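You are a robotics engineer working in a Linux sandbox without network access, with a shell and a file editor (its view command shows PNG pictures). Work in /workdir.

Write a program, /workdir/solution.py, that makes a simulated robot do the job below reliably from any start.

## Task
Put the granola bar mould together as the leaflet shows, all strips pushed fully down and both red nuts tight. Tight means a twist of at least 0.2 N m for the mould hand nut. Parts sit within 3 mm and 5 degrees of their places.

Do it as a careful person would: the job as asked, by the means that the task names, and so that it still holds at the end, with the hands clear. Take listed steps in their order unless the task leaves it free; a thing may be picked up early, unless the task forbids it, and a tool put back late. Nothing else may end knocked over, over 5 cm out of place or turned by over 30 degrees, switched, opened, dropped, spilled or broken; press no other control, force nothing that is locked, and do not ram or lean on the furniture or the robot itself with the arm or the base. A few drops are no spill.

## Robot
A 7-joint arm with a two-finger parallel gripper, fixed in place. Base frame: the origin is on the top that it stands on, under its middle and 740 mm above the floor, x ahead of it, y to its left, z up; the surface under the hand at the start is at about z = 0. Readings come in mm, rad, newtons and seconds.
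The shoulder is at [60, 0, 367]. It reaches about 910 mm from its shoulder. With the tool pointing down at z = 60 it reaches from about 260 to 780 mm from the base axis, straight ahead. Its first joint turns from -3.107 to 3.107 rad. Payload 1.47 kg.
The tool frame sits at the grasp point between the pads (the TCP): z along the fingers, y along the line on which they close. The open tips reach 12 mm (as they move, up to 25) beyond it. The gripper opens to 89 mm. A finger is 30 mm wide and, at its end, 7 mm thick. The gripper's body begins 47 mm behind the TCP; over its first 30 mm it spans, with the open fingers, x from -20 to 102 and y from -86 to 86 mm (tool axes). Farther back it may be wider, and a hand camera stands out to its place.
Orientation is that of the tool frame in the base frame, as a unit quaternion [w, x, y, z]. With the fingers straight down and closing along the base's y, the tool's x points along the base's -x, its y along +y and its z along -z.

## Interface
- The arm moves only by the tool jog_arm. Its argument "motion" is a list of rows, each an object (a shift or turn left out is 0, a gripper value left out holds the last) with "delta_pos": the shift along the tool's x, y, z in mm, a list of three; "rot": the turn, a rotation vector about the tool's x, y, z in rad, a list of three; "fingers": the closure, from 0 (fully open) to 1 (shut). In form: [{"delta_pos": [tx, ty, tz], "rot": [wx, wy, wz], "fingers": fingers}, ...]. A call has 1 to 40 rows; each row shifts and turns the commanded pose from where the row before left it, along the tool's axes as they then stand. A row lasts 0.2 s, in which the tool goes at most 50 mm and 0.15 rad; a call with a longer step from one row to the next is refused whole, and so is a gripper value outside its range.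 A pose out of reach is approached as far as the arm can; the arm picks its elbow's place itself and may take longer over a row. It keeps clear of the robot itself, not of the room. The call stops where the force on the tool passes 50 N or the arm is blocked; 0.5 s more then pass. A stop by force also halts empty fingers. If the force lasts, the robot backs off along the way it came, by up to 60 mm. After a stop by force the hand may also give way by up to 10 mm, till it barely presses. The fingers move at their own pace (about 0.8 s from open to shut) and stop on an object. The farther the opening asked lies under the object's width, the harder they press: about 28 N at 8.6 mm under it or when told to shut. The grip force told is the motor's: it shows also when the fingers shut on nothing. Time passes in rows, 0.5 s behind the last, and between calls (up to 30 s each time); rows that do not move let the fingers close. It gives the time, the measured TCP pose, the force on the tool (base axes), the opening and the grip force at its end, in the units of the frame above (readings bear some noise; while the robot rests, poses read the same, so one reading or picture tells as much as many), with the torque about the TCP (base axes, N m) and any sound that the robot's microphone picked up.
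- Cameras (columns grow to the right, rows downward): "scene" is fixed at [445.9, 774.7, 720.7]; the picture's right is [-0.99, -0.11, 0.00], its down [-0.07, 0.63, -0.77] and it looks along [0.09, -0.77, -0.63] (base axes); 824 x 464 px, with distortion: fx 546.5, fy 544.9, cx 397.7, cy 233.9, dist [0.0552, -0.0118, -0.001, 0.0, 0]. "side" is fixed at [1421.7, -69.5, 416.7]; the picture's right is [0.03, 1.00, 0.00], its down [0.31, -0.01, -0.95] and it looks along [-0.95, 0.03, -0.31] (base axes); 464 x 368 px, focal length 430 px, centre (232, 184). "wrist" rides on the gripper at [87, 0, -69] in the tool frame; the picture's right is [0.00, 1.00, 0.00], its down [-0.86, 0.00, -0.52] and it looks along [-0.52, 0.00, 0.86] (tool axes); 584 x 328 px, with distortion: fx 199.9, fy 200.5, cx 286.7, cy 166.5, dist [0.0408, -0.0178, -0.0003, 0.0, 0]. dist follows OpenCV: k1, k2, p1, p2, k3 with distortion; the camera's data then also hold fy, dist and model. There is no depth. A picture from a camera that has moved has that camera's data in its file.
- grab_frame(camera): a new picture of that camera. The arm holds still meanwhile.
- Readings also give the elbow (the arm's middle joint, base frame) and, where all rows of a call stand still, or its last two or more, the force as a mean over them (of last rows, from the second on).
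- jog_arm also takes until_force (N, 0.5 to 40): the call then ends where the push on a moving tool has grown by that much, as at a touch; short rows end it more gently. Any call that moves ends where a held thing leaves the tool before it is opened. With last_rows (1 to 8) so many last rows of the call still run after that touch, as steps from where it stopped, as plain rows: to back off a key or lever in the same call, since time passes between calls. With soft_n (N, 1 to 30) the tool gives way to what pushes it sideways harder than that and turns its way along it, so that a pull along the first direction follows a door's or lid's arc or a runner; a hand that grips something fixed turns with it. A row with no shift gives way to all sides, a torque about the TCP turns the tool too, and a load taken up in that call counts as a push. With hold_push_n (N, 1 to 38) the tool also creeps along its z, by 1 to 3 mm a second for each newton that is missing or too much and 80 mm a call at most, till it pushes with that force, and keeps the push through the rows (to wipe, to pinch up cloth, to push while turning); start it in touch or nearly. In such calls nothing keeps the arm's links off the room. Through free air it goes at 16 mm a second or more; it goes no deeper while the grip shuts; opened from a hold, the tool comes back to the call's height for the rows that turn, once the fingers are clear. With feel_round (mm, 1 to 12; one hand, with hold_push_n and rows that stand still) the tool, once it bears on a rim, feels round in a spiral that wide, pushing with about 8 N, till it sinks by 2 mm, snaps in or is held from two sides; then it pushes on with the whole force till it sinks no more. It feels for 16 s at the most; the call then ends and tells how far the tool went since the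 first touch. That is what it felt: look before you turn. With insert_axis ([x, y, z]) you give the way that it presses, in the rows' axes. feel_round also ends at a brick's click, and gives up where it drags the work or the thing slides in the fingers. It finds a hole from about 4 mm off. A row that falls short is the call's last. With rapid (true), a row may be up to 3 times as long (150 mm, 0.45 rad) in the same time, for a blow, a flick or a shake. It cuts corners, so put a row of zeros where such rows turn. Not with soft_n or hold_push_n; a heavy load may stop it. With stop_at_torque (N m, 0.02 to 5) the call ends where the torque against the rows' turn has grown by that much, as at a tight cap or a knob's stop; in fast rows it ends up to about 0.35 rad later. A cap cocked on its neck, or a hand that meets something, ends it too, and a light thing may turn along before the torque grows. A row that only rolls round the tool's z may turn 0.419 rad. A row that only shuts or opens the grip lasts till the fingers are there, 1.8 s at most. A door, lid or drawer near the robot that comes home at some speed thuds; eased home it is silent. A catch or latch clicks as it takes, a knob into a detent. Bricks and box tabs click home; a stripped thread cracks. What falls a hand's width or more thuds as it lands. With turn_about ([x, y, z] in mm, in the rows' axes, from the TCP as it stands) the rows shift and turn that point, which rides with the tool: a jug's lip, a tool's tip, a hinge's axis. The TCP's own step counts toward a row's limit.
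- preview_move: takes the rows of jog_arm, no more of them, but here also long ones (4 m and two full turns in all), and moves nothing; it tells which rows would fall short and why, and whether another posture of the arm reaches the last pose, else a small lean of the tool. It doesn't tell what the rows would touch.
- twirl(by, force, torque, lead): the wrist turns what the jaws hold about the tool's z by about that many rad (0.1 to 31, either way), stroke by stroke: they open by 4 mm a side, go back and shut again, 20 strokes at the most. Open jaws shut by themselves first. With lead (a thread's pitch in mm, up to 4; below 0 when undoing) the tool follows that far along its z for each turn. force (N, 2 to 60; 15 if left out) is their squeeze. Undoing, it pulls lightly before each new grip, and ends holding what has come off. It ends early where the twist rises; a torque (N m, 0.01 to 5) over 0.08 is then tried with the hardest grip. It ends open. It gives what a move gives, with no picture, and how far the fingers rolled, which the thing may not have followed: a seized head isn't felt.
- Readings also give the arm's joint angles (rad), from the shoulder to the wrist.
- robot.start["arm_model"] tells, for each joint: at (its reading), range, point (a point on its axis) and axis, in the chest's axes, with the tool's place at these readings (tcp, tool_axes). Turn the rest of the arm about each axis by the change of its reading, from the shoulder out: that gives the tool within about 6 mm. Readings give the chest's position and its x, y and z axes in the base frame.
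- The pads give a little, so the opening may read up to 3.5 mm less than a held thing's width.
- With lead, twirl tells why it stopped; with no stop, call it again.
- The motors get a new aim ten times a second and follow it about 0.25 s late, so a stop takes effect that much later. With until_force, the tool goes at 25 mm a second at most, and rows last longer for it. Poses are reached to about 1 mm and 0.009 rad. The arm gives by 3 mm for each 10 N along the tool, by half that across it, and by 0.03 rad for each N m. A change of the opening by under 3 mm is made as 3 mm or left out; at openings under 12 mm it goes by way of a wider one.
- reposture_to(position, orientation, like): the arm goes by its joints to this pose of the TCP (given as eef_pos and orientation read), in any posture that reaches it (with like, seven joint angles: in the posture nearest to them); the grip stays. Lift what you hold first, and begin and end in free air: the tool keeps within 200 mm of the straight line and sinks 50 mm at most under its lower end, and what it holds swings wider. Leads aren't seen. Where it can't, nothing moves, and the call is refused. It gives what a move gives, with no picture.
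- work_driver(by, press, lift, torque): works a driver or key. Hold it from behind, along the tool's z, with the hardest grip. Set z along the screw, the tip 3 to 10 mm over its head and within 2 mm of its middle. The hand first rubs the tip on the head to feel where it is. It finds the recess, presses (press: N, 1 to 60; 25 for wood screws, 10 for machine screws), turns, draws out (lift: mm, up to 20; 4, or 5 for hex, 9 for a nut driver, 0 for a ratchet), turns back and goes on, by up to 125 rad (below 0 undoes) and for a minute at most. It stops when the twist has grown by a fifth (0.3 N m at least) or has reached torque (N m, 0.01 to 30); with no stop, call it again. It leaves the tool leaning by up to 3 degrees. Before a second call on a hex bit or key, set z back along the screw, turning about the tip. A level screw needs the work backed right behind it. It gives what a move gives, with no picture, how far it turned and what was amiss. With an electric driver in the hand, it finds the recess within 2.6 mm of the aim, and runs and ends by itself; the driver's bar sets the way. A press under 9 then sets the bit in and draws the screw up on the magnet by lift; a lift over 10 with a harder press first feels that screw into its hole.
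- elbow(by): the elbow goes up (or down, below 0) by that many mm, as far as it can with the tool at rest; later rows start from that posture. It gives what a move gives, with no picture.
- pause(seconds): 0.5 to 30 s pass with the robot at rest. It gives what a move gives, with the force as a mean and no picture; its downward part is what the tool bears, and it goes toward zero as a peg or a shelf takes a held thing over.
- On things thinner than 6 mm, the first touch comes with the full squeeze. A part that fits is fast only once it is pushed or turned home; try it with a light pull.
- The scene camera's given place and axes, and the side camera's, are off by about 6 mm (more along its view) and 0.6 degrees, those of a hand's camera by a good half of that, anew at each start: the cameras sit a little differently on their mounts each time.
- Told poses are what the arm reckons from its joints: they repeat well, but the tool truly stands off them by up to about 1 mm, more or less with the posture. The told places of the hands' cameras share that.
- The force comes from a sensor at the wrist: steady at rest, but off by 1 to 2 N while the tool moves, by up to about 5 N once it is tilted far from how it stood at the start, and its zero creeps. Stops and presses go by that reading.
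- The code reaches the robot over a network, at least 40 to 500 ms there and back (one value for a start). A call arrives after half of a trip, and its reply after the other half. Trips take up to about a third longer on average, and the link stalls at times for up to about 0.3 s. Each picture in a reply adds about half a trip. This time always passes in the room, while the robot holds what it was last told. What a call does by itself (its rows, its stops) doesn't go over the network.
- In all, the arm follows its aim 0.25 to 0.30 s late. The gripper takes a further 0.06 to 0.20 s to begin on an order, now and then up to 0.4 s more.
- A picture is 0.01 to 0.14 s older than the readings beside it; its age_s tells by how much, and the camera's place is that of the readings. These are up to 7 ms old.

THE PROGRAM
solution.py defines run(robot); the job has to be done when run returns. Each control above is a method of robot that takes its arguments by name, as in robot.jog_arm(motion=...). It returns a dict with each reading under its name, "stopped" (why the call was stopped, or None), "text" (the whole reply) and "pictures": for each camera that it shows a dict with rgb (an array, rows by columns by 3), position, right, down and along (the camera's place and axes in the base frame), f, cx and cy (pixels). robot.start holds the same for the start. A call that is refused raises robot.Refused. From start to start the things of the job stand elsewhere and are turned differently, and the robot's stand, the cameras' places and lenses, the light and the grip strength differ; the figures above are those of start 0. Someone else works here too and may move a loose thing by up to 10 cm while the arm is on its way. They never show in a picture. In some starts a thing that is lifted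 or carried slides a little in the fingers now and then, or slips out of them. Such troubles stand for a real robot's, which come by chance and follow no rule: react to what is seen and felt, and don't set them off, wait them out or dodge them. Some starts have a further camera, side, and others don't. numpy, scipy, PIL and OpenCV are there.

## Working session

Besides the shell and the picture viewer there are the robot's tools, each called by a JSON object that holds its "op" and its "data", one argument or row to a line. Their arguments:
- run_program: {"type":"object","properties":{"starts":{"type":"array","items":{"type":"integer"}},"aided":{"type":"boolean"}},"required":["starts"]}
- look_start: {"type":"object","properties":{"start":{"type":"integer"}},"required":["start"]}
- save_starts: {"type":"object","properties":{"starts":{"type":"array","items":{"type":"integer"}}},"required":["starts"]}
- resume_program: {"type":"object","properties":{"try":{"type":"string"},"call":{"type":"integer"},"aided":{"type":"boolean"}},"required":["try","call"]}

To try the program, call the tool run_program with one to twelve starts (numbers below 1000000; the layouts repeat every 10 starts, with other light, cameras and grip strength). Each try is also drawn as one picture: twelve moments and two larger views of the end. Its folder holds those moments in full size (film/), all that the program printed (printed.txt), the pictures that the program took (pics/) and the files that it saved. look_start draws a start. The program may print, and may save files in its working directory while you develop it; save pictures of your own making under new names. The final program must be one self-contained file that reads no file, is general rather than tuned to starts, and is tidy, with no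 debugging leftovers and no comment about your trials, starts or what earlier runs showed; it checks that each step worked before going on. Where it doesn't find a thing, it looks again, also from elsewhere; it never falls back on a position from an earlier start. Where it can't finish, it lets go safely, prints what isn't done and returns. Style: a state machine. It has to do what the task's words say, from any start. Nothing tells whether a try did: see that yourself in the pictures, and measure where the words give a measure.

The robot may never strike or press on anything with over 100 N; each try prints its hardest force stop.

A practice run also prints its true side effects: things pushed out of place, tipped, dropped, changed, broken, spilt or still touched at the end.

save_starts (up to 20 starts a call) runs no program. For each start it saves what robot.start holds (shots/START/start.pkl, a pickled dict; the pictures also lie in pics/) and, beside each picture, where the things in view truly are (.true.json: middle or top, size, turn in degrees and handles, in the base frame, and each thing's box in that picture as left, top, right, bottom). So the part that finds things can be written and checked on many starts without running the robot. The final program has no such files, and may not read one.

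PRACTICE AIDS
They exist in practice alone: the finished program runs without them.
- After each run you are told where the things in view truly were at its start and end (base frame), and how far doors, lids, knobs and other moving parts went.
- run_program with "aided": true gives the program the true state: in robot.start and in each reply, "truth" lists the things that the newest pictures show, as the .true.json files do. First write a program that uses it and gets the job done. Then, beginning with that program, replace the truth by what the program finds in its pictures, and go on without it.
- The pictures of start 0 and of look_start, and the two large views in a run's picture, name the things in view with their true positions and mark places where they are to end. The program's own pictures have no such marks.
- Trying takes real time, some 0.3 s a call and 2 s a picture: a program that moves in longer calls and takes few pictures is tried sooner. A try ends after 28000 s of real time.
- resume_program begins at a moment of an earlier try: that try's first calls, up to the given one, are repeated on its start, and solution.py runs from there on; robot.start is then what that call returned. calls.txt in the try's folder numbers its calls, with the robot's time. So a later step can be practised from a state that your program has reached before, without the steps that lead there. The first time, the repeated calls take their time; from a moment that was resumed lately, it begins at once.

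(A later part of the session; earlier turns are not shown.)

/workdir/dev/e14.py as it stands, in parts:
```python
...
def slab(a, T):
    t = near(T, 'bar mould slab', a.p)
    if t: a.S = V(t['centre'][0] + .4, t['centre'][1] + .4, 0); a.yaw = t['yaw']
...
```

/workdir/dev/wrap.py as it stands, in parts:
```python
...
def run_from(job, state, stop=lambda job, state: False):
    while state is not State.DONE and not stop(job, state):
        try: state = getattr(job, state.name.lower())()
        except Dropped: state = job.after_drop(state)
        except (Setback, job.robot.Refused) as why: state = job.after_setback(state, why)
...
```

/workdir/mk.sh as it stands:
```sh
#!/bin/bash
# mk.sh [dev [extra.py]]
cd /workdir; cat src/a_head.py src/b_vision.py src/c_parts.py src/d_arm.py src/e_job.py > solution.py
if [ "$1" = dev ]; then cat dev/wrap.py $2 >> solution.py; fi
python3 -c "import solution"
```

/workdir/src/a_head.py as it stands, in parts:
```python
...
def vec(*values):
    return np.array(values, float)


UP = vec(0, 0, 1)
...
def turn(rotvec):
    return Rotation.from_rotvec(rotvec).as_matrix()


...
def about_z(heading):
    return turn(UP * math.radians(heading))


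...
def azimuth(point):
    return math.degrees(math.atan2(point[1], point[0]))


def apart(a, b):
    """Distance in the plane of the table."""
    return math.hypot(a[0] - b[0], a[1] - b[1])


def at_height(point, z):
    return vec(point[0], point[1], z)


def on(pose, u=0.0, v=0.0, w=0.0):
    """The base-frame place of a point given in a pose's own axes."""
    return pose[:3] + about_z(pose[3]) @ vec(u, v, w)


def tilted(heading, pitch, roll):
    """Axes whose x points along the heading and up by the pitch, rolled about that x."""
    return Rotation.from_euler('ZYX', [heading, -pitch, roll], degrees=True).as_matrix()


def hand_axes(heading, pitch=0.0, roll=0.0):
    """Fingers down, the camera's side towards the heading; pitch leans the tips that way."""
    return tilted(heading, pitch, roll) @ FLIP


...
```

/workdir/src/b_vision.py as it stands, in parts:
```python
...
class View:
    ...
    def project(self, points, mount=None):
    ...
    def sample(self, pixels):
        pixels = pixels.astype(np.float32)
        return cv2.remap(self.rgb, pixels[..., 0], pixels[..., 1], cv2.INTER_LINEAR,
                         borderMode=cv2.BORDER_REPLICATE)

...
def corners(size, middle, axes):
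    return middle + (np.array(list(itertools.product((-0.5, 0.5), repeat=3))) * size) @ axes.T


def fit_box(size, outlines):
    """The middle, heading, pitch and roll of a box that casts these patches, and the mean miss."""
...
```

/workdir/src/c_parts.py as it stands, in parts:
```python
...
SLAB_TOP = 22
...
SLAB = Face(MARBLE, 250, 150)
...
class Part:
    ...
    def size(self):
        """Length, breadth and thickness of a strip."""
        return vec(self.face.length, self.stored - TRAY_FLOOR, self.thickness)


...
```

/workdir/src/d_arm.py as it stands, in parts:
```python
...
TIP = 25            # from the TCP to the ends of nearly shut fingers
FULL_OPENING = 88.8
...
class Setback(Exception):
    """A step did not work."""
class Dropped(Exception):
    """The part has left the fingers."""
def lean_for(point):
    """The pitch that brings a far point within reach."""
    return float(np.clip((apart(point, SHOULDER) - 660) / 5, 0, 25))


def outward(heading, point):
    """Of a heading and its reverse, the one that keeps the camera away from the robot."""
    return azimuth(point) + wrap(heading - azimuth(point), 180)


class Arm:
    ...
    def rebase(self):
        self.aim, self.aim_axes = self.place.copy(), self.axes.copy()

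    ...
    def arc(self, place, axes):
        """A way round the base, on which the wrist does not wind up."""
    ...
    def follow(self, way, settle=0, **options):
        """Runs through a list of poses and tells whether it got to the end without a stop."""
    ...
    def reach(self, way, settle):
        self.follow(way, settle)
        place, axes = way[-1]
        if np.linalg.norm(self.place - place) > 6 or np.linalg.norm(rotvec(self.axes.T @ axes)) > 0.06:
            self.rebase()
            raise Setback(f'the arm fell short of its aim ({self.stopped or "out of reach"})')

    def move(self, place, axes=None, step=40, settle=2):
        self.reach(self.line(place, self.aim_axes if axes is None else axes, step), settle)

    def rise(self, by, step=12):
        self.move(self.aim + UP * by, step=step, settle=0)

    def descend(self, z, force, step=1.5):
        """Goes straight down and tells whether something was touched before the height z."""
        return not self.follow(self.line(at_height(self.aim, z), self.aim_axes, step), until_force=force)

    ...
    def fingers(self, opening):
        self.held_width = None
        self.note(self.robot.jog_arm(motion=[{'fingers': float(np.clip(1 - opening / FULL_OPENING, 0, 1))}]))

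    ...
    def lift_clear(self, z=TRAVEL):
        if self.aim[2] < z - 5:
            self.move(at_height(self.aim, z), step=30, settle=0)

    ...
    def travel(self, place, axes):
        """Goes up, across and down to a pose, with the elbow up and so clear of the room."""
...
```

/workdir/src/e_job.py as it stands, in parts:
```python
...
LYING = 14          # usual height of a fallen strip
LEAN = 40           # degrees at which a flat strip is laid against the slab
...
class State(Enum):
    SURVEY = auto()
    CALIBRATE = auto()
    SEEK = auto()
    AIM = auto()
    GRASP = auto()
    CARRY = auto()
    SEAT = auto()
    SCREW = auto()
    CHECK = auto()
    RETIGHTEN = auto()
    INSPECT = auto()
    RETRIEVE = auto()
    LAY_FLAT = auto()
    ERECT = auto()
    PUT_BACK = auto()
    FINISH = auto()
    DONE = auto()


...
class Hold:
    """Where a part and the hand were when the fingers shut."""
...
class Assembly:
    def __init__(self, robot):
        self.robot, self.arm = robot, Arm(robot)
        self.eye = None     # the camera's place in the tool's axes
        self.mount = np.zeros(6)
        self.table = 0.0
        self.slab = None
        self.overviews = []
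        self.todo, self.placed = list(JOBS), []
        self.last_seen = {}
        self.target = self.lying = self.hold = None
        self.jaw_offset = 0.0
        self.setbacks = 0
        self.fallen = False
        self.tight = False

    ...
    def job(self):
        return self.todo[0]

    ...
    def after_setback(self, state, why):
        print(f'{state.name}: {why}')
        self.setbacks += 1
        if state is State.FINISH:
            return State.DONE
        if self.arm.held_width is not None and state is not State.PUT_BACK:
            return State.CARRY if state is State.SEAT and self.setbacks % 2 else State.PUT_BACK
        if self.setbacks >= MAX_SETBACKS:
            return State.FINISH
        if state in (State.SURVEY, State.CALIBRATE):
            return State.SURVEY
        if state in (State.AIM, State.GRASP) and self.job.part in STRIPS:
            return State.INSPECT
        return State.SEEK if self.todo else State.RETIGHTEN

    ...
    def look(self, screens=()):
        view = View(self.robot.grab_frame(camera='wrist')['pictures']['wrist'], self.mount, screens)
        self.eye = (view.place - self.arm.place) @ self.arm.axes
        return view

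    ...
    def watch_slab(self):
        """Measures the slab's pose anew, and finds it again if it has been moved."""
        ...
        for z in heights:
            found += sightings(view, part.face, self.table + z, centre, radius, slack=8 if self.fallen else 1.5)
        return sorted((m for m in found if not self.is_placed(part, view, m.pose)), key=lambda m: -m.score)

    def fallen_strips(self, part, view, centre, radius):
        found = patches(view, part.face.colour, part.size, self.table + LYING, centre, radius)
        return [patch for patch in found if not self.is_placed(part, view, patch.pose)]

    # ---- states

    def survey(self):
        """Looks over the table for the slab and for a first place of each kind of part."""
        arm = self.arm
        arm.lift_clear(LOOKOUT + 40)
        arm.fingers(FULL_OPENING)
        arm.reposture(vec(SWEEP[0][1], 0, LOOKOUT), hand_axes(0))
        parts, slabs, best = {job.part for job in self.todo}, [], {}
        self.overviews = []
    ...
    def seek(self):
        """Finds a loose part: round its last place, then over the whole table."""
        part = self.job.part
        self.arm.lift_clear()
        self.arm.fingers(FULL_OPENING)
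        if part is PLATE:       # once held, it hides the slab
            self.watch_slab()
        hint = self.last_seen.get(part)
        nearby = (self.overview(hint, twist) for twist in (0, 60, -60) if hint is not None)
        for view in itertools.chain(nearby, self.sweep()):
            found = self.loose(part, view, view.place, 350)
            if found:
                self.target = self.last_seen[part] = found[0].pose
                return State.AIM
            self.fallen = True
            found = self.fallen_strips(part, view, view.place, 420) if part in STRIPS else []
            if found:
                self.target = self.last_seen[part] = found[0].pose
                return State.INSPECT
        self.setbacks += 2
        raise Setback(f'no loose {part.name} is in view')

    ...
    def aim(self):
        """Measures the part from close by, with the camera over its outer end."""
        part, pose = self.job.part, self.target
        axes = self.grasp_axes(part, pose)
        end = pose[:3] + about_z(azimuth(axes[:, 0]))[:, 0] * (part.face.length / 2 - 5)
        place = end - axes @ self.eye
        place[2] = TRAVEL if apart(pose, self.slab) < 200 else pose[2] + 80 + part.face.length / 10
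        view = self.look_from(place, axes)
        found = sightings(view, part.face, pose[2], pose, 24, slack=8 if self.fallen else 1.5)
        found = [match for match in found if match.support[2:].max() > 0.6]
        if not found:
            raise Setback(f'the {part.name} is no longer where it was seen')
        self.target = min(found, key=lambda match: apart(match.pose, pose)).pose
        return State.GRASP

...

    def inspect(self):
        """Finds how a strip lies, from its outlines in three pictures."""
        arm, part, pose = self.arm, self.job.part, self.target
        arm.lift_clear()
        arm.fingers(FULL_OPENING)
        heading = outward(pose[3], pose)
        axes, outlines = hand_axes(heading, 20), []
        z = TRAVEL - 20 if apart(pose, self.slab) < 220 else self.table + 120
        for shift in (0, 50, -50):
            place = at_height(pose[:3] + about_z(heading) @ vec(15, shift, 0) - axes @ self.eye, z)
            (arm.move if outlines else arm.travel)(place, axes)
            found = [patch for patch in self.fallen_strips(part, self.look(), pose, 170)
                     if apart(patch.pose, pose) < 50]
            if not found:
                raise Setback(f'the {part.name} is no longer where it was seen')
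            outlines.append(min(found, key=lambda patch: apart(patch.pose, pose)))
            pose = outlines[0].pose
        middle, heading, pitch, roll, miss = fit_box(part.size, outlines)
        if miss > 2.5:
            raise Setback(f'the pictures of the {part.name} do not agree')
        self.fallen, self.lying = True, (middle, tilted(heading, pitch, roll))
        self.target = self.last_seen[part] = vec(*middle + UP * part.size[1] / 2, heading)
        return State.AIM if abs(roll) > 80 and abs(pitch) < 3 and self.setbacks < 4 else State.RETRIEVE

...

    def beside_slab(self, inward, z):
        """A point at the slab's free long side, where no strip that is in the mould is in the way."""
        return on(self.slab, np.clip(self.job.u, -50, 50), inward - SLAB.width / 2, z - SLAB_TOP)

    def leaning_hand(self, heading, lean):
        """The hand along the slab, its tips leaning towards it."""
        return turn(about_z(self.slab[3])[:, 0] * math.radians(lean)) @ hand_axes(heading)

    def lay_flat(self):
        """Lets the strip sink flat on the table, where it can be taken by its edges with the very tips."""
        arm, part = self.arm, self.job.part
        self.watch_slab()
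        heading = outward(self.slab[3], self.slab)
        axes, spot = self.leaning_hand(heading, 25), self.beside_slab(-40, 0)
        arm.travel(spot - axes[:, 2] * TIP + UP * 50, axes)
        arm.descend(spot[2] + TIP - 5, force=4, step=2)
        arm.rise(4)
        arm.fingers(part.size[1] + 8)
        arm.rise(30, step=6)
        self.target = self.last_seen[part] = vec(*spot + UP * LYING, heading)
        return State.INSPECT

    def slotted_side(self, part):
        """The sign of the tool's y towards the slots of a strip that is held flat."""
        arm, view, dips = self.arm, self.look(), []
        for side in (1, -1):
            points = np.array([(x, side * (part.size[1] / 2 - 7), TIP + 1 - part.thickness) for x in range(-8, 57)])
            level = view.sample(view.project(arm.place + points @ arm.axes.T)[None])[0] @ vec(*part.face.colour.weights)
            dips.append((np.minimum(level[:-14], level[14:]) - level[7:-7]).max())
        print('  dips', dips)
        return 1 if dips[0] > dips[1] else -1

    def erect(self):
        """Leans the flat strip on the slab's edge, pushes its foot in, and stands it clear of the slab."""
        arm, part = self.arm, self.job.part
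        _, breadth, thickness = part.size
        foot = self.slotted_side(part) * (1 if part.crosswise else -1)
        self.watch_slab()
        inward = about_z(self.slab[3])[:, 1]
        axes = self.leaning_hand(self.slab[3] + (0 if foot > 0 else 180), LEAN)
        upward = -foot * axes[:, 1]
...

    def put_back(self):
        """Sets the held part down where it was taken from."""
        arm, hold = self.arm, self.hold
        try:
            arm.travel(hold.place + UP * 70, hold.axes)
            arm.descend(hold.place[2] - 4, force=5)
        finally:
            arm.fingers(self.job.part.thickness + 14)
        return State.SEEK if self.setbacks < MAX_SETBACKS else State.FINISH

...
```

View /workdir/v/a.png

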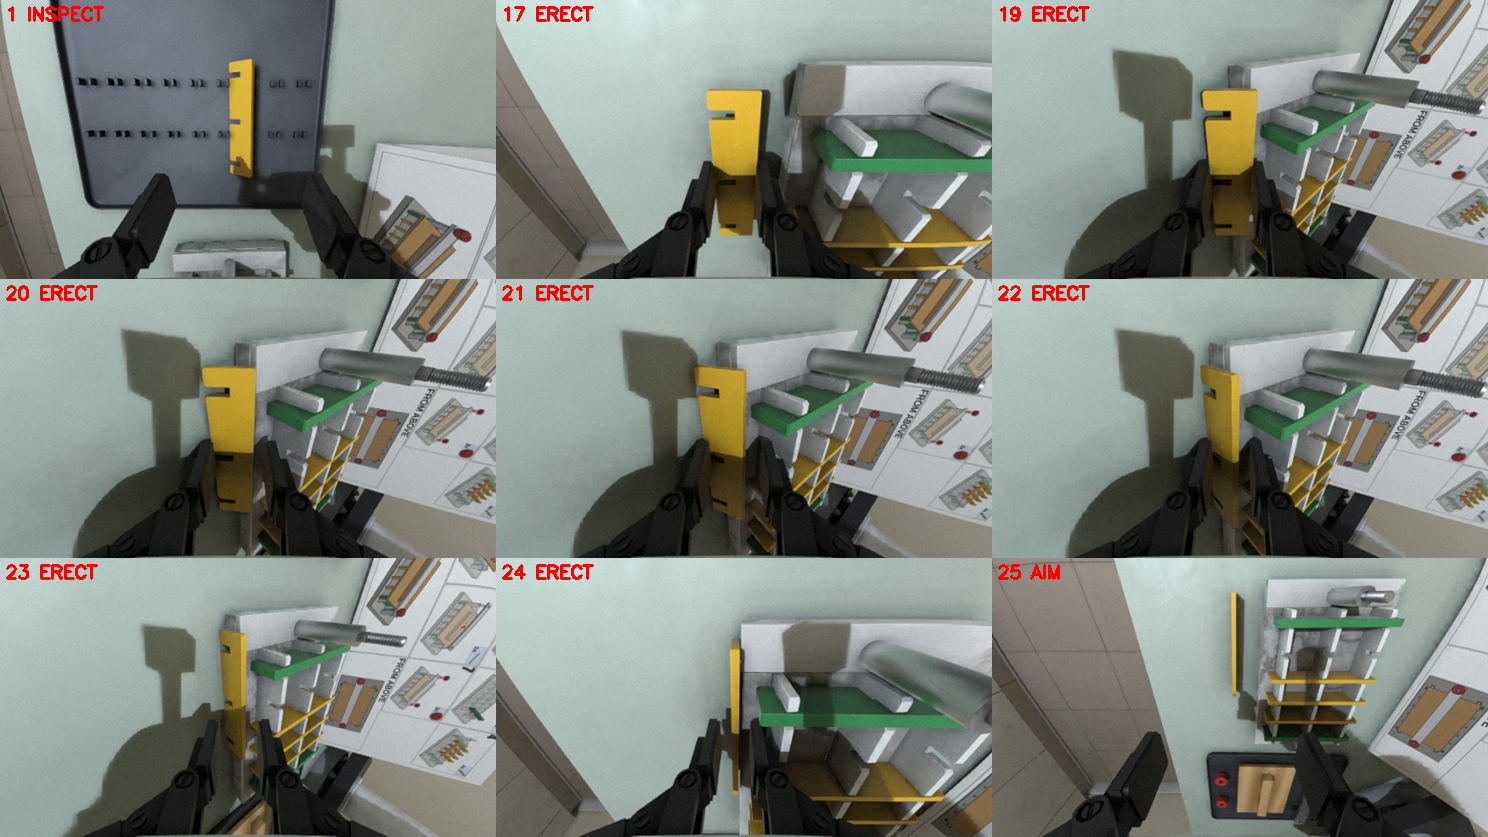

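```bash
cd /workdir; python3 - <<'E'
def sub(f, a, b):
    s=open(f).read(); assert s.count(a)==1, (f, a, s.count(a)); open(f,'w').write(s.replace(a,b))
f='src/e_job.py'
s=open(f).read()
a=s.index('    def inspect(self):'); b=s.index('    def put_back(self):')
s=s[:a]+'''    def beside_slab(self, inward, z):
        """A point by the slab's free long side, clear of the strips that are in the mould."""
        return on(self.slab, np.clip(self.job.u, -50, 50), inward - SLAB.width / 2, z - SLAB_TOP)

    def leaning_hand(self, heading, lean):
        """Axes of the hand with its tips leaning towards that side of the slab."""
        return turn(about_z(self.slab[3])[:, 0] * math.radians(lean)) @ hand_axes(heading)

    def inspect(self):
        """Finds how a strip lies, from its outlines in three pictures."""
        arm, part, pose = self.arm, self.job.part, self.target
        arm.lift_clear()
        arm.fingers(FULL_OPENING)
        by_slab = apart(pose, self.slab) < 220
        if by_slab:
            self.watch_slab()
        heading = outward(pose[3], pose)
        axes, outlines = hand_axes(heading, 20), []
        for shift in (0, 50, -50):
            place = pose[:3] + about_z(heading) @ vec(15, shift, 0) - axes @ self.eye
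            (arm.move if outlines else arm.travel)(at_height(place, 160 if by_slab else 120), axes)
            found = [patch for patch in self.fallen_strips(part, self.look(), pose, 170)
                     if apart(patch.pose, pose) < 50]
            if not found:
                raise Setback(f'the {part.name} is no longer where it was seen')
            outlines.append(min(found, key=lambda patch: apart(patch.pose, pose)))
            pose = outlines[0].pose
        middle, heading, pitch, roll, miss = fit_box(part.size, outlines)
        if miss > 2.5:
            raise Setback(f'the pictures of the {part.name} do not agree')
        self.fallen, self.lying = True, (middle, tilted(heading, pitch, roll))
        self.take_aim(vec(*middle + UP * part.size[1] / 2, heading))
        return State.AIM if abs(roll) > 80 and abs(pitch) < 3 and self.setbacks < 4 else State.RETRIEVE

    def retrieve(self):
        """Takes a fallen strip, whether the fingers catch it by its edges or by its faces."""
        arm, part, (middle, lie) = self.arm, self.job.part, self.lying
        axes = hand_axes(outward(self.target[3], middle), lean_for(middle))
        section = corners(part.size * vec(0, 1, 1), middle, lie)
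        low, high = section[:, 2].min(), section[:, 2].max()
        opening = np.ptp(section @ axes[:, 1]) + 12
        place = at_height(middle, max(low - 3, high - 16) + 15 * abs(axes[2, 0])) - axes[:, 2] * TIP
        arm.fingers(opening)
        arm.move(at_height(place, arm.aim[2]), axes, settle=0)
        arm.move(place + UP * 32, axes)
        if arm.descend(place[2], force=4) or arm.reply['ft_force'][2] > 2:
            arm.rebase()
            arm.rise(1.5)
        at_tips = arm.place[2] < self.table + TIP + 3 and apart(middle, self.beside_slab(-40, 0)) < 50
        arm.fingers(0)
        if not part.thickness - 2 < arm.width < part.size[1] + 2.5:
            arm.fingers(opening)
            raise Setback(f'the fingers did not shut on the {part.name}')
        self.hold, arm.held_width = Hold(self.target, arm.place.copy(), arm.axes.copy()), arm.width
        arm.rise(22)
        return State.ERECT if at_tips and arm.width > part.size[1] - 2 else State.LAY_FLAT

    def lay_flat(self):
        """Lets the strip sink flat on the table, from where the very tips can take it by its edges."""
        arm, part = self.arm, self.job.part
        heading = outward(self.slab[3], self.slab)
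        axes, spot = self.leaning_hand(heading, 25), self.beside_slab(-40, 0)
        arm.travel(spot - axes[:, 2] * TIP + UP * 50, axes)
        arm.descend(spot[2] + TIP - 5, force=4, step=2)
        arm.rise(4)
        arm.fingers(part.size[1] + 8)
        arm.rise(30, step=6)
        self.take_aim(vec(*spot + UP * LYING, heading))
        return State.INSPECT

    def slotted_side(self, part):
        """The sign of the tool's y towards the slots of a strip that is held flat."""
        arm, view, dips = self.arm, self.look(), []
        for side in (1, -1):
            line = np.array([(x, side * (part.size[1] / 2 - 7), TIP + 1 - part.thickness) for x in range(-8, 66)])
            level = view.sample(view.project(arm.place + line @ arm.axes.T)[None])[0] @ vec(*part.face.colour.weights)
            dips.append((np.minimum(level[:-14], level[14:]) - level[7:-7]).max())
        print('  dips', dips)
        return 1 if dips[0] > dips[1] else -1

    def erect(self):
        """Leans the flat strip on the slab's edge, and pushes its foot in with the lower finger."""
        arm, part = self.arm, self.job.part
        _, breadth, thickness = part.size
        foot = self.slotted_side(part) * (1 if part.crosswise else -1)
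        axes = self.leaning_hand(self.slab[3] + (0 if foot > 0 else 180), LEAN)

        def hand_at(inward, z, opening):
            """The TCP's place when the tip of the lower pad is at that point."""
            return self.beside_slab(inward, z) - foot * axes[:, 1] * opening / 2 - axes[:, 2] * TIP

        arm.lift_clear(self.table + 100)
        arm.reach(arm.arc(hand_at(-45, 70, breadth), axes), settle=0)
        arm.move(hand_at(-18.5, 25, breadth), axes, step=15)
        if not arm.descend(hand_at(-18.5, 2, breadth)[2], force=3):
            raise Setback(f'the {part.name} does not touch the slab')
        arm.rise(1)
        arm.fingers(breadth + 6)
        arm.move(hand_at(-14, 6.5, breadth + 6), step=2)
        arm.fingers(breadth - 3)
        arm.move(hand_at(-1.5 - thickness, 6.5, breadth - 3), step=2)
        arm.move(arm.aim - axes[:, 2] * 50, step=10, settle=0)
        return State.STAND_CLEAR

    def stand_clear(self):
        """Takes the upright strip by what shows over the slab, and stands it where there is room."""
        arm, part = self.arm, self.job.part
        _, breadth, thickness = part.size
        arm.fingers(thickness + 16)
        arm.move(self.beside_slab(-1 - thickness / 2, 65 + TIP), hand_axes(azimuth(arm.aim_axes[:, 0])))
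        arm.move(at_height(arm.aim, self.table + breadth + 8 + TIP))
        arm.descend(self.slab[2] + TIP - 3, force=5, step=1)
        arm.rise(1.5)
        arm.fingers(0)
        if abs(arm.width - thickness) > 2:
            arm.fingers(thickness + 16)
            raise Setback(f'the {part.name} has not come upright')
        arm.move(at_height(self.beside_slab(-40, 0), arm.aim[2] + 1), step=5)
        arm.descend(arm.aim[2] - 5, force=3, step=1)
        arm.fingers(thickness + 14)
        self.take_aim(vec(*at_height(arm.place, self.table + breadth), self.slab[3]))
        arm.rise(20, step=5)
        arm.lift_clear()
        arm.fingers(FULL_OPENING)
        return State.AIM

'''+s[b:]
open(f,'w').write(s)
sub(f,'''    ERECT = auto()
''','''    ERECT = auto()
    STAND_CLEAR = auto()
''')
sub(f,'''        self.target = self.lying = self.hold = None
''','''        self.target = self.lying = self.hold = None
        self.doubt = 0.0    # in the target's height
''')
sub(f,'''    # ---- states
''','''    def take_aim(self, pose, doubt=1.5):
        self.target = self.last_seen[self.job.part] = pose
        self.doubt = doubt

    # ---- states
''')
sub(f,'''                self.target = self.last_seen[part] = found[0].pose
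                return State.AIM
''','''                self.take_aim(found[0].pose, 8 if self.fallen else 1.5)
                return State.AIM
''')
sub(f,'''                self.target = self.last_seen[part] = found[0].pose
                return State.INSPECT
''','''                self.take_aim(found[0].pose)
                return State.INSPECT
''')
sub(f,'''pose, 24, slack=8 if self.fallen else 1.5)''','''pose, 24, self.doubt)''')
sub(f,'''        if state in (State.AIM, State.GRASP) and''','''        if state in (State.AIM, State.GRASP, State.RETRIEVE) and''')
E
cat > dev/drop.py <<'E'
# practice only: forces drops, to exercise the recovery
def dev_main(job):
    arm = job.arm; rng = np.random.default_rng(int(abs(job.robot.start['eef_pos'][0] * 1000 + job.robot.start['eef_pos'][1] * 10)) + SEED)
    plan = {int(i): float(rng.choice([rng.uniform(15, 60), rng.uniform(60, 140), rng.uniform(140, 400)], p=[.2, .55, .25])) for i in WHICH(rng)}
    print('PLAN', plan); follow = arm.follow; gone = [0.0]
    def dropping(way, settle=0, **options):
        k = len(job.placed)
        if arm.held_width is None: gone[0] = 0.0
        elif k in plan and job.robot.state in ('GRASP', 'CARRY'):
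            for i in range(1, len(way)):
                gone[0] += np.linalg.norm(way[i][0] - way[i - 1][0])
                if gone[0] > plan[k]:
                    del plan[k]; follow(way[:i + 1]); w = arm.held_width; arm.held_width = None
                    arm.roll(rng.uniform(-.08, .08), .1); arm.move(arm.aim, arm.aim_axes @ turn([rng.uniform(-.08, .08), rng.uniform(-.14, .14), 0]), settle=0)
                    arm.fingers(w + 10); print('FORCED DROP', job.job.part.name, arm.place); arm.rise(25); arm.rebase(); raise Dropped()
        return follow(way, settle, **options)
    arm.follow = dropping
    run_from(job, State.SURVEY, lambda job, state: len(job.placed) >= UNTIL)
    if job.todo: arm.lift_clear(280)
E
cat > dev/d1.py <<'E'
SEED = 0; UNTIL = 9
WHICH = lambda rng: [rng.integers(0, 3), rng.integers(3, 5), rng.integers(5, 9)]
E
./mk.sh dev "dev/drop.py dev/d1.py"
```

```text
(no output)
```

{"op": "run_program", "data": {
  "starts": [40,41,42,44]
}}

```text
start 40: the program ran to its end; ended at 674 s after 424 calls; force stops 0; side effects: none; picture: runs/029_start40/film.png
truly, at the start (base frame, mm): end wall middle [779.0, -174.0, 19.0], turned 132.0 degrees; bar divider middle [756.0, -195.0, 19.0], turned 132.0 degrees; end wall middle [733.0, -216.0, 19.0], turned 132.0 degrees; bar divider middle [710.0, -236.0, 19.0], turned 132.0 degrees; bar divider middle [687.0, -257.0, 19.0], turned 132.0 degrees; bar divider middle [664.0, -278.0, 19.0], turned 132.0 degrees; long rail middle [641.0, -299.0, 22.0], turned 132.0 degrees; long rail middle [618.0, -319.0, 22.0], turned 132.0 degrees; long rail middle [595.0, -340.0, 22.0], turned 132.0 degrees; pressing plate middle [307.0, 192.0, 21.0], turned 140.0 degrees; clamp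 bar middle [225.0, 117.0, 20.0], turned 140.0 degrees; mould hand nut middle [404.0, 239.0, 14.0], turned 140.0 degrees; mould hand nut middle [335.0, 296.0, 14.0], turned 140.0 degrees; bar mould fittings tray middle [283.0, 186.0, 8.0], turned 140.0 degrees
truly, at the end (base frame, mm): end wall middle [755.0, -157.0, 17.0], turned 131.0 degrees; bar divider middle [757.0, -195.0, 19.0], turned 132.0 degrees; end wall middle [402.0, -14.0, 37.0], turned -135.0 degrees; bar divider middle [710.0, -237.0, 19.0], turned 132.0 degrees; bar divider middle [687.0, -257.0, 19.0], turned 132.0 degrees; bar divider middle [664.0, -278.0, 19.0], turned 132.0 degrees; long rail middle [462.0, -74.0, 34.0], turned 135.0 degrees; long rail middle [499.0, -37.0, 34.0], turned 135.0 degrees; long rail middle [426.0, -111.0, 34.0], turned 135.0 degrees; pressing plate middle [307.0, 192.0, 21.0], turned 140.0 degrees; clamp bar middle [225.0, 117.0, 20.0], turned 140.0 degrees; mould hand nut middle [404.0, 239.0, 14.0], turned 140.0 degrees; mould hand nut middle [335.0, 296.0, 14.0], turned 140.0 degrees; bar mould parts tray middle [687.0, -257.0, 7.0], turned 132.0 degrees; bar mould slab middle [463.0, -74.0, 53.0], turned 135.0 degrees
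long rail: slipped out of the fingers in LAY_FLAT
FORCED DROP end wall [ 736.2 -146.   181.4]
end wall: slipped out of the fingers in CARRY
RETRIEVE: the fingers did not shut on the end wall
RETRIEVE: the fingers did not shut on the end wall
RETRIEVE: the fingers did not shut on the end wall
RETRIEVE: the fingers did not shut on the end wall
RETRIEVE: the fingers did not shut on the end wall
RETRIEVE: the fingers did not shut on the end wall
RETRIEVE: the fingers did not shut on the end wall
RETRIEVE: the fingers did not shut on the end wall
not done: end wall, divider, divider, divider, divider, pressing plate, clamp bar, nut, nut

start 41: the program ran to its end; ended at 768 s after 361 calls; force stops 0; side effects: none; picture: runs/029_start41/film.png
truly, at the start (base frame, mm): end wall middle [796.0, -198.0, 19.0], turned 130.0 degrees; bar divider middle [772.0, -218.0, 19.0], turned 130.0 degrees; end wall middle [748.0, -237.0, 19.0], turned 130.0 degrees; bar divider middle [724.0, -257.0, 19.0], turned 130.0 degrees; bar divider middle [700.0, -277.0, 19.0], turned 130.0 degrees; bar divider middle [676.0, -297.0, 19.0], turned 130.0 degrees; long rail middle [652.0, -316.0, 22.0], turned 130.0 degrees; long rail middle [628.0, -336.0, 22.0], turned 130.0 degrees; long rail middle [605.0, -356.0, 22.0], turned 130.0 degrees; pressing plate middle [301.0, 189.0, 21.0], turned 138.0 degrees; clamp bar middle [216.0, 118.0, 20.0], turned 138.0 degrees; mould hand nut middle [400.0, 231.0, 14.0], turned 138.0 degrees; mould hand nut middle [334.0, 292.0, 14.0], turned 138.0 degrees; bar mould leaflet middle [295.0, -279.0, 133.0], turned 134.0 degrees; bar mould slab middle [463.0, -74.0, 53.0], turned 135.0 degrees; bar mould parts tray middle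 [700.0, -277.0, 7.0], turned 130.0 degrees
truly, at the end (base frame, mm): end wall middle [796.0, -198.0, 19.0], turned 130.0 degrees; bar divider middle [772.0, -218.0, 19.0], turned 130.0 degrees; end wall middle [748.0, -237.0, 19.0], turned 130.0 degrees; bar divider middle [724.0, -257.0, 19.0], turned 130.0 degrees; bar divider middle [700.0, -277.0, 19.0], turned 130.0 degrees; bar divider middle [676.0, -297.0, 19.0], turned 130.0 degrees; long rail middle [553.0, -127.0, 25.0], turned 173.0 degrees; long rail middle [631.0, -340.0, 22.0], turned 130.0 degrees; long rail middle [424.0, -112.0, 34.0], turned 135.0 degrees; pressing plate middle [301.0, 189.0, 21.0], turned 138.0 degrees; clamp bar middle [216.0, 118.0, 20.0], turned 138.0 degrees; mould hand nut middle [400.0, 231.0, 14.0], turned 138.0 degrees; mould hand nut middle [334.0, 292.0, 14.0], turned 138.0 degrees; bar mould parts tray middle [700.0, -277.0, 7.0], turned 130.0 degrees; bar mould leaflet middle [295.0, -279.0, 133.0], turned 134.0 degrees; bar mould slab middle [463.0, -74.0, 53.0], turned 135.0 degrees
PLAN {1: 356.1180839216206, 3: 184.48269387614073, 5: 199.89146468440364}
FORCED DROP long rail [ 524.4 -141.1  186.5]
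long rail: slipped out of the fingers in CARRY
SEAT: the long rail does not go into its seat
SEAT: the arm fell short of its aim (out of reach)
SEAT: the long rail does not go into its seat
SEAT: the long rail does not go into its seat
SEAT: the long rail does not go into its seat
SEAT: the long rail does not go into its seat
SEAT: the long rail does not go into its seat
not done: long rail, long rail, end wall, end wall, divider, divider, divider, divider, pressing plate, clamp bar, nut, nut

start 42: the program ran to its end; ended at 348 s after 197 calls; force stops 0; side effects: none; picture: runs/029_start42/film.png
truly, at the start (base frame, mm): end wall middle [769.0, -154.0, 19.0], turned 140.0 degrees; bar divider middle [749.0, -178.0, 19.0], turned 140.0 degrees; end wall middle [729.0, -201.0, 19.0], turned 140.0 degrees; bar divider middle [708.0, -225.0, 19.0], turned 140.0 degrees; bar divider middle [688.0, -249.0, 19.0], turned 140.0 degrees; bar divider middle [668.0, -272.0, 19.0], turned 140.0 degrees; long rail middle [648.0, -296.0, 22.0], turned 140.0 degrees; long rail middle [628.0, -319.0, 22.0], turned 140.0 degrees; long rail middle [608.0, -343.0, 22.0], turned 140.0 degrees; pressing plate middle [306.0, 165.0, 21.0], turned 123.0 degrees; clamp bar middle [205.0, 118.0, 20.0], turned 123.0 degrees; mould hand nut middle [412.0, 181.0, 14.0], turned 123.0 degrees; mould hand nut middle [363.0, 257.0, 14.0], turned 123.0 degrees; bar mould leaflet middle [289.0, -258.0, 133.0], turned 134.0 degrees; bar mould slab middle [463.0, -74.0, 53.0], turned 135.0 degrees
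truly, at the end (base frame, mm): end wall middle [769.0, -154.0, 19.0], turned 140.0 degrees; bar divider middle [749.0, -178.0, 19.0], turned 140.0 degrees; end wall middle [729.0, -201.0, 19.0], turned 140.0 degrees; bar divider middle [708.0, -225.0, 19.0], turned 140.0 degrees; bar divider middle [688.0, -249.0, 19.0], turned 140.0 degrees; bar divider middle [668.0, -272.0, 19.0], turned 140.0 degrees; long rail middle [464.0, -74.0, 34.0], turned 135.0 degrees; long rail middle [427.0, -111.0, 34.0], turned 135.0 degrees; long rail middle [595.0, -412.0, 3.0], turned 133.0 degrees; pressing plate middle [306.0, 165.0, 21.0], turned 123.0 degrees; clamp bar middle [205.0, 118.0, 20.0], turned 123.0 degrees; mould hand nut middle [412.0, 181.0, 14.0], turned 123.0 degrees; mould hand nut middle [363.0, 257.0, 14.0], turned 123.0 degrees; bar mould parts tray middle [688.0, -249.0, 7.0], turned 140.0 degrees; bar mould leaflet middle [289.0, -258.0, 133.0], turned 134.0 degrees; bar mould slab middle [463.0, -74.0, 53.0], turned 135.0 degrees
PLAN {0: 128.7657174416919, 4: 71.95022387042756, 5: 21.545052120364257}
FORCED DROP long rail [ 607.9 -343.   180.3]
long rail: slipped out of the fingers in CARRY
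INSPECT: the long rail is no longer where it was seen
INSPECT: the long rail is no longer where it was seen
INSPECT: the long rail is no longer where it was seen
INSPECT: the long rail is no longer where it was seen
INSPECT: the long rail is no longer where it was seen
INSPECT: the long rail is no longer where it was seen
INSPECT: the long rail is no longer where it was seen
INSPECT: the long rail is no longer where it was seen
not done: long rail, end wall, end wall, divider, divider, divider, divider, pressing plate, clamp bar, nut, nut

start 44: the program ran to its end; ended at 324 s after 199 calls; force stops 0; side effects: none; picture: runs/029_start44/film.png
truly, at the start (base frame, mm): end wall middle [779.0, -160.0, 19.0], turned 137.0 degrees; bar divider middle [758.0, -183.0, 19.0], turned 137.0 degrees; end wall middle [736.0, -205.0, 19.0], turned 137.0 degrees; bar divider middle [715.0, -228.0, 19.0], turned 137.0 degrees; bar divider middle [694.0, -250.0, 19.0], turned 137.0 degrees; bar divider middle [673.0, -273.0, 19.0], turned 137.0 degrees; long rail middle [651.0, -296.0, 22.0], turned 137.0 degrees; long rail middle [630.0, -318.0, 22.0], turned 137.0 degrees; long rail middle [609.0, -341.0, 22.0], turned 137.0 degrees; pressing plate middle [303.0, 154.0, 21.0], turned 137.0 degrees; clamp bar middle [216.0, 85.0, 20.0], turned 137.0 degrees; mould hand nut middle [403.0, 195.0, 14.0], turned 137.0 degrees; mould hand nut middle [337.0, 257.0, 14.0], turned 137.0 degrees; bar mould slab middle [463.0, -74.0, 53.0], turned 135.0 degrees; bar mould fittings tray middle [278.0, 150.0, 8.0], turned 137.0 degrees
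truly, at the end (base frame, mm): end wall middle [779.0, -160.0, 19.0], turned 137.0 degrees; bar divider middle [758.0, -183.0, 19.0], turned 137.0 degrees; end wall middle [736.0, -205.0, 19.0], turned 137.0 degrees; bar divider middle [715.0, -228.0, 19.0], turned 137.0 degrees; bar divider middle [694.0, -250.0, 19.0], turned 137.0 degrees; bar divider middle [673.0, -273.0, 19.0], turned 137.0 degrees; long rail middle [426.0, -110.0, 34.0], turned 135.0 degrees; long rail middle [463.0, -73.0, 34.0], turned 135.0 degrees; long rail middle [599.0, -349.0, 15.0], turned 124.0 degrees; pressing plate middle [303.0, 154.0, 21.0], turned 137.0 degrees; clamp bar middle [216.0, 85.0, 20.0], turned 137.0 degrees; mould hand nut middle [403.0, 195.0, 14.0], turned 137.0 degrees; mould hand nut middle [337.0, 257.0, 14.0], turned 137.0 degrees; bar mould parts tray middle [694.0, -250.0, 7.0], turned 137.0 degrees; bar mould leaflet middle [303.0, -283.0, 133.0], turned 133.0 degrees; bar mould slab middle [463.0, -74.0, 53.0], turned 135.0 degrees
PLAN {1: 129.13110231131571, 4: 186.55792767906877, 5: 87.253205015703}
FORCED DROP long rail [ 609.9 -341.2  180.2]
long rail: slipped out of the fingers in CARRY
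INSPECT: the long rail is no longer where it was seen
INSPECT: the long rail is no longer where it was seen
INSPECT: the long rail is no longer where it was seen
INSPECT: the long rail is no longer where it was seen
INSPECT: the long rail is no longer where it was seen
INSPECT: the long rail is no longer where it was seen
INSPECT: the long rail is no longer where it was seen
INSPECT: the long rail is no longer where it was seen
not done: long rail, end wall, end wall, divider, divider, divider, divider, pressing plate, clamp bar, nut, nut
```

```bash
cd /workdir; cat > dev/st.sh <<'E'
#!/bin/bash
# st.sh run from to : states, pictures and messages only
grep -v "^   [0-9]* [0-9]* [[{ ]\|^   [0-9]* reposture\|^  fit \(watch\|grasp\|calib\)" /workdir/runs/$1/out.txt | awk '/^   [0-9]+ pic/{printf " p%s", $3; next} /^STATE/{printf "\n%s", $0; next} {printf " | %s", $0}' | sed 's/STATE //; s/(array([^)]*).*jaw[^)]*)//; s/  */ /g; s/np.float64//g' | awk -v a=${2:-1} -v b=${3:-999} 'NR>=a && NR<=b {print NR": "substr($0,1,210)}'
E
chmod +x dev/st.sh; dev/st.sh 029_start40 8 62; echo; dev/st.sh 029_start41 8 24; echo;  dev/st.sh 029_start42 18 26; echo; dev/st.sh 029_start44 18 26
```

```text
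8: SEAT long rail call 44 
9: CHECK long rail call 51 | long rail is in place
10: SEEK long rail call 57 p13
11: AIM long rail call 63 [ 639.79 -297.19 38.74 132.05] p14
12: GRASP long rail call 66 [ 640.49 -298.19 38.41 132.03] p15
13: CARRY long rail call 73 p16
14: SEAT long rail call 76 
15: CHECK long rail call 83 | long rail is in place
16: SEEK long rail call 89 p17
17: AIM long rail call 94 [ 617.78 -318.57 38.39 132.07] p18
18: GRASP long rail call 97 [ 617.91 -319.3 39.18 132.07] p19
19: CARRY long rail call 104 | FORCED DROP long rail [ 617.8 -319.3 120.6] | long rail: slipped out of the fingers in CARRY
20: SEEK long rail call 109 p20
21: INSPECT long rail call 114 [ 583.58 -327.46 12.8 129.17] p21 p22 | INSPECT: the long rail is no longer where it was seen
22: SEEK long rail call 120 p23
23: INSPECT long rail call 125 [ 583.69 -326.82 12.8 129.14] p24 p25 | INSPECT: the long rail is no longer where it was seen
24: SEEK long rail call 131 p26
25: INSPECT long rail call 136 [ 583.84 -326.98 12.8 129.13] p27 p28 | INSPECT: the long rail is no longer where it was seen
26: SEEK long rail call 142 p29
27: INSPECT long rail call 147 [ 583.76 -327.12 12.8 129.23] p30 p31 p32 | box [ 582.69 -326.02 13. ] [128.55 -2.74 -12.09 1.18] [0.31, 0.3, 0.34]
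28: RETRIEVE long rail call 155 
29: LAY_FLAT long rail call 162 | long rail: slipped out of the fingers in LAY_FLAT
30: SEEK long rail call 164 p33
31: INSPECT long rail call 168 [560.48 19.78 12.8 123.69] p34 p35 p36 p37 | box [560.89 19.99 2.53] [123.18 -0.02 3.35 0.43] [0.14, 0.13, 0.12]
32: RETRIEVE long rail call 180 
33: ERECT long rail call 187 p38 | dips [(189.94638671875), (2.8186523437499886)]
34: STAND_CLEAR long rail call 198 
35: AIM long rail call 210 [542.7 8. 34.8 135.12] p39
36: GRASP long rail call 212 [542.43 8.45 35.07 135.12] p40
37: CARRY long rail call 219 p41
38: SEAT long rail call 222 
39: CHECK long rail call 229 | long rail is in place
40: SEEK end wall call 235 p42
41: AIM end wall call 240 [ 777.62 -172.94 32.58 132.05] p43
42: GRASP end wall call 243 [ 778.28 -173.68 32.75 132.03] p44
43: CARRY end wall call 250 | FORCED DROP end wall [ 736.2 -146. 181.4] | end wall: slipped out of the fingers in CARRY
44: SEEK end wall call 256 p45
45: AIM end wall call 260 [ 732.14 -215.47 28.35 132.15] p46
46: GRASP end wall call 263 [ 732.18 -214.95 29.78 132.05] p47
47: CARRY end wall call 270 p48
48: SEAT end wall call 273 
49: CHECK end wall call 284 | end wall is in place
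50: SEEK end wall call 290 p49
51: INSPECT end wall call 295 [ 755.45 -154.1 12.8 131.63] p50 p51 p52 | box [ 754.87 -156.17 17.51] [131.8 0.25 -7.43 0.35] [0.25, 0.25, 0.23]
52: RETRIEVE end wall call 303 | RETRIEVE: the fingers did not shut on the end wall
53: INSPECT end wall call 310 [ 754.87 -156.17 32.51 131.8 ] p53 p54 p55 | box [ 754.82 -156.17 17.65] [131.99 0.09 -6.65 0.39] [0.26, 0.25, 0.24]
54: RETRIEVE end wall call 319 | RETRIEVE: the fingers did not shut on the end wall
55: INSPECT end wall call 326 [ 754.82 -156.17 32.65 131.99] p56 p57 p58 | box [ 754.75 -156.04 17.76] [131.83 0.11 -6.4 0.44] [0.27, 0.25, 0.23]
56: RETRIEVE end wall call 335 | RETRIEVE: the fingers did not shut on the end wall
57: INSPECT end wall call 342 [ 754.75 -156.04 32.76 131.83] p59 p60 p61 | box [ 754.88 -156.12 16.94] [131.87 0.31 -7.17 0.41] [0.27, 0.25, 0.23]
58: RETRIEVE end wall call 351 | RETRIEVE: the fingers did not shut on the end wall
59: INSPECT end wall call 358 [ 754.88 -156.12 31.94 131.87] p62 p63 p64 | box [ 754.85 -156.07 17.68] [131.84 0.13 -6.19 0.41] [0.26, 0.25, 0.23]
60: RETRIEVE end wall call 367 | RETRIEVE: the fingers did not shut on the end wall
61: INSPECT end wall call 374 [ 754.85 -156.07 32.68 131.84] p65 p66 p67 | box [ 754.91 -156.14 17.25] [131.86 0.09 -6.98 0.43] [0.26, 0.24, 0.23]
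62: RETRIEVE end wall call 383 | RETRIEVE: the fingers did not shut on the end wall

8: SEAT long rail call 44 
9: CHECK long rail call 51 | long rail is in place
10: SEEK long rail call 57 p13
11: AIM long rail call 62 [ 653.04 -316.85 39.29 129.64] p14
12: GRASP long rail call 65 [ 652.65 -316.99 38.92 129.58] p15
13: CARRY long rail call 72 | FORCED DROP long rail [ 524.4 -141.1 186.5] | long rail: slipped out of the fingers in CARRY
14: SEEK long rail call 78 p16
15: AIM long rail call 82 [ 629.28 -336.71 34.51 129.59] p17
16: GRASP long rail call 85 [ 628.54 -336.49 38.55 129.56] p18
17: CARRY long rail call 92 p19
18: SEAT long rail call 95 | SEAT: the long rail does not go into its seat
19: PUT_BACK long rail call 119 
20: SEEK long rail call 127 p20
21: AIM long rail call 132 [ 629.07 -336.48 34.94 129.63] p21
22: GRASP long rail call 135 [ 628.96 -337.34 38.87 129.49] p22
23: CARRY long rail call 142 p23
24: SEAT long rail call 145 | SEAT: the arm fell short of its aim (out of reach)

18: SEAT long rail call 94 
19: CHECK long rail call 101 | long rail is in place
20: SEEK long rail call 107 p20
21: INSPECT long rail call 112 [ 597.01 -409.16 13.5 132.78] p21 p22 | INSPECT: the long rail is no longer where it was seen
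22: SEEK long rail call 118 p23
23: INSPECT long rail call 123 [ 596.39 -411.52 13.5 133.15] p24 p25 | INSPECT: the long rail is no longer where it was seen
24: SEEK long rail call 129 p26
25: INSPECT long rail call 134 [ 596.26 -411.04 13.5 133.15] p27 p28 | INSPECT: the long rail is no longer where it was seen
26: SEEK long rail call 140 p29

18: SEAT long rail call 94 
19: CHECK long rail call 101 | long rail is in place
20: SEEK long rail call 107 p20
21: INSPECT long rail call 112 [ 599.17 -349.67 13.5 124.01] p21 p22 | INSPECT: the long rail is no longer where it was seen
22: SEEK long rail call 118 p23
23: INSPECT long rail call 123 [ 599.14 -348.95 13.5 124.03] p24 p25 | INSPECT: the long rail is no longer where it was seen
24: SEEK long rail call 129 p26
25: INSPECT long rail call 134 [ 599.13 -349.13 13.5 123.86] p27 p28 | INSPECT: the long rail is no longer where it was seen
26: SEEK long rail call 140 p29
```

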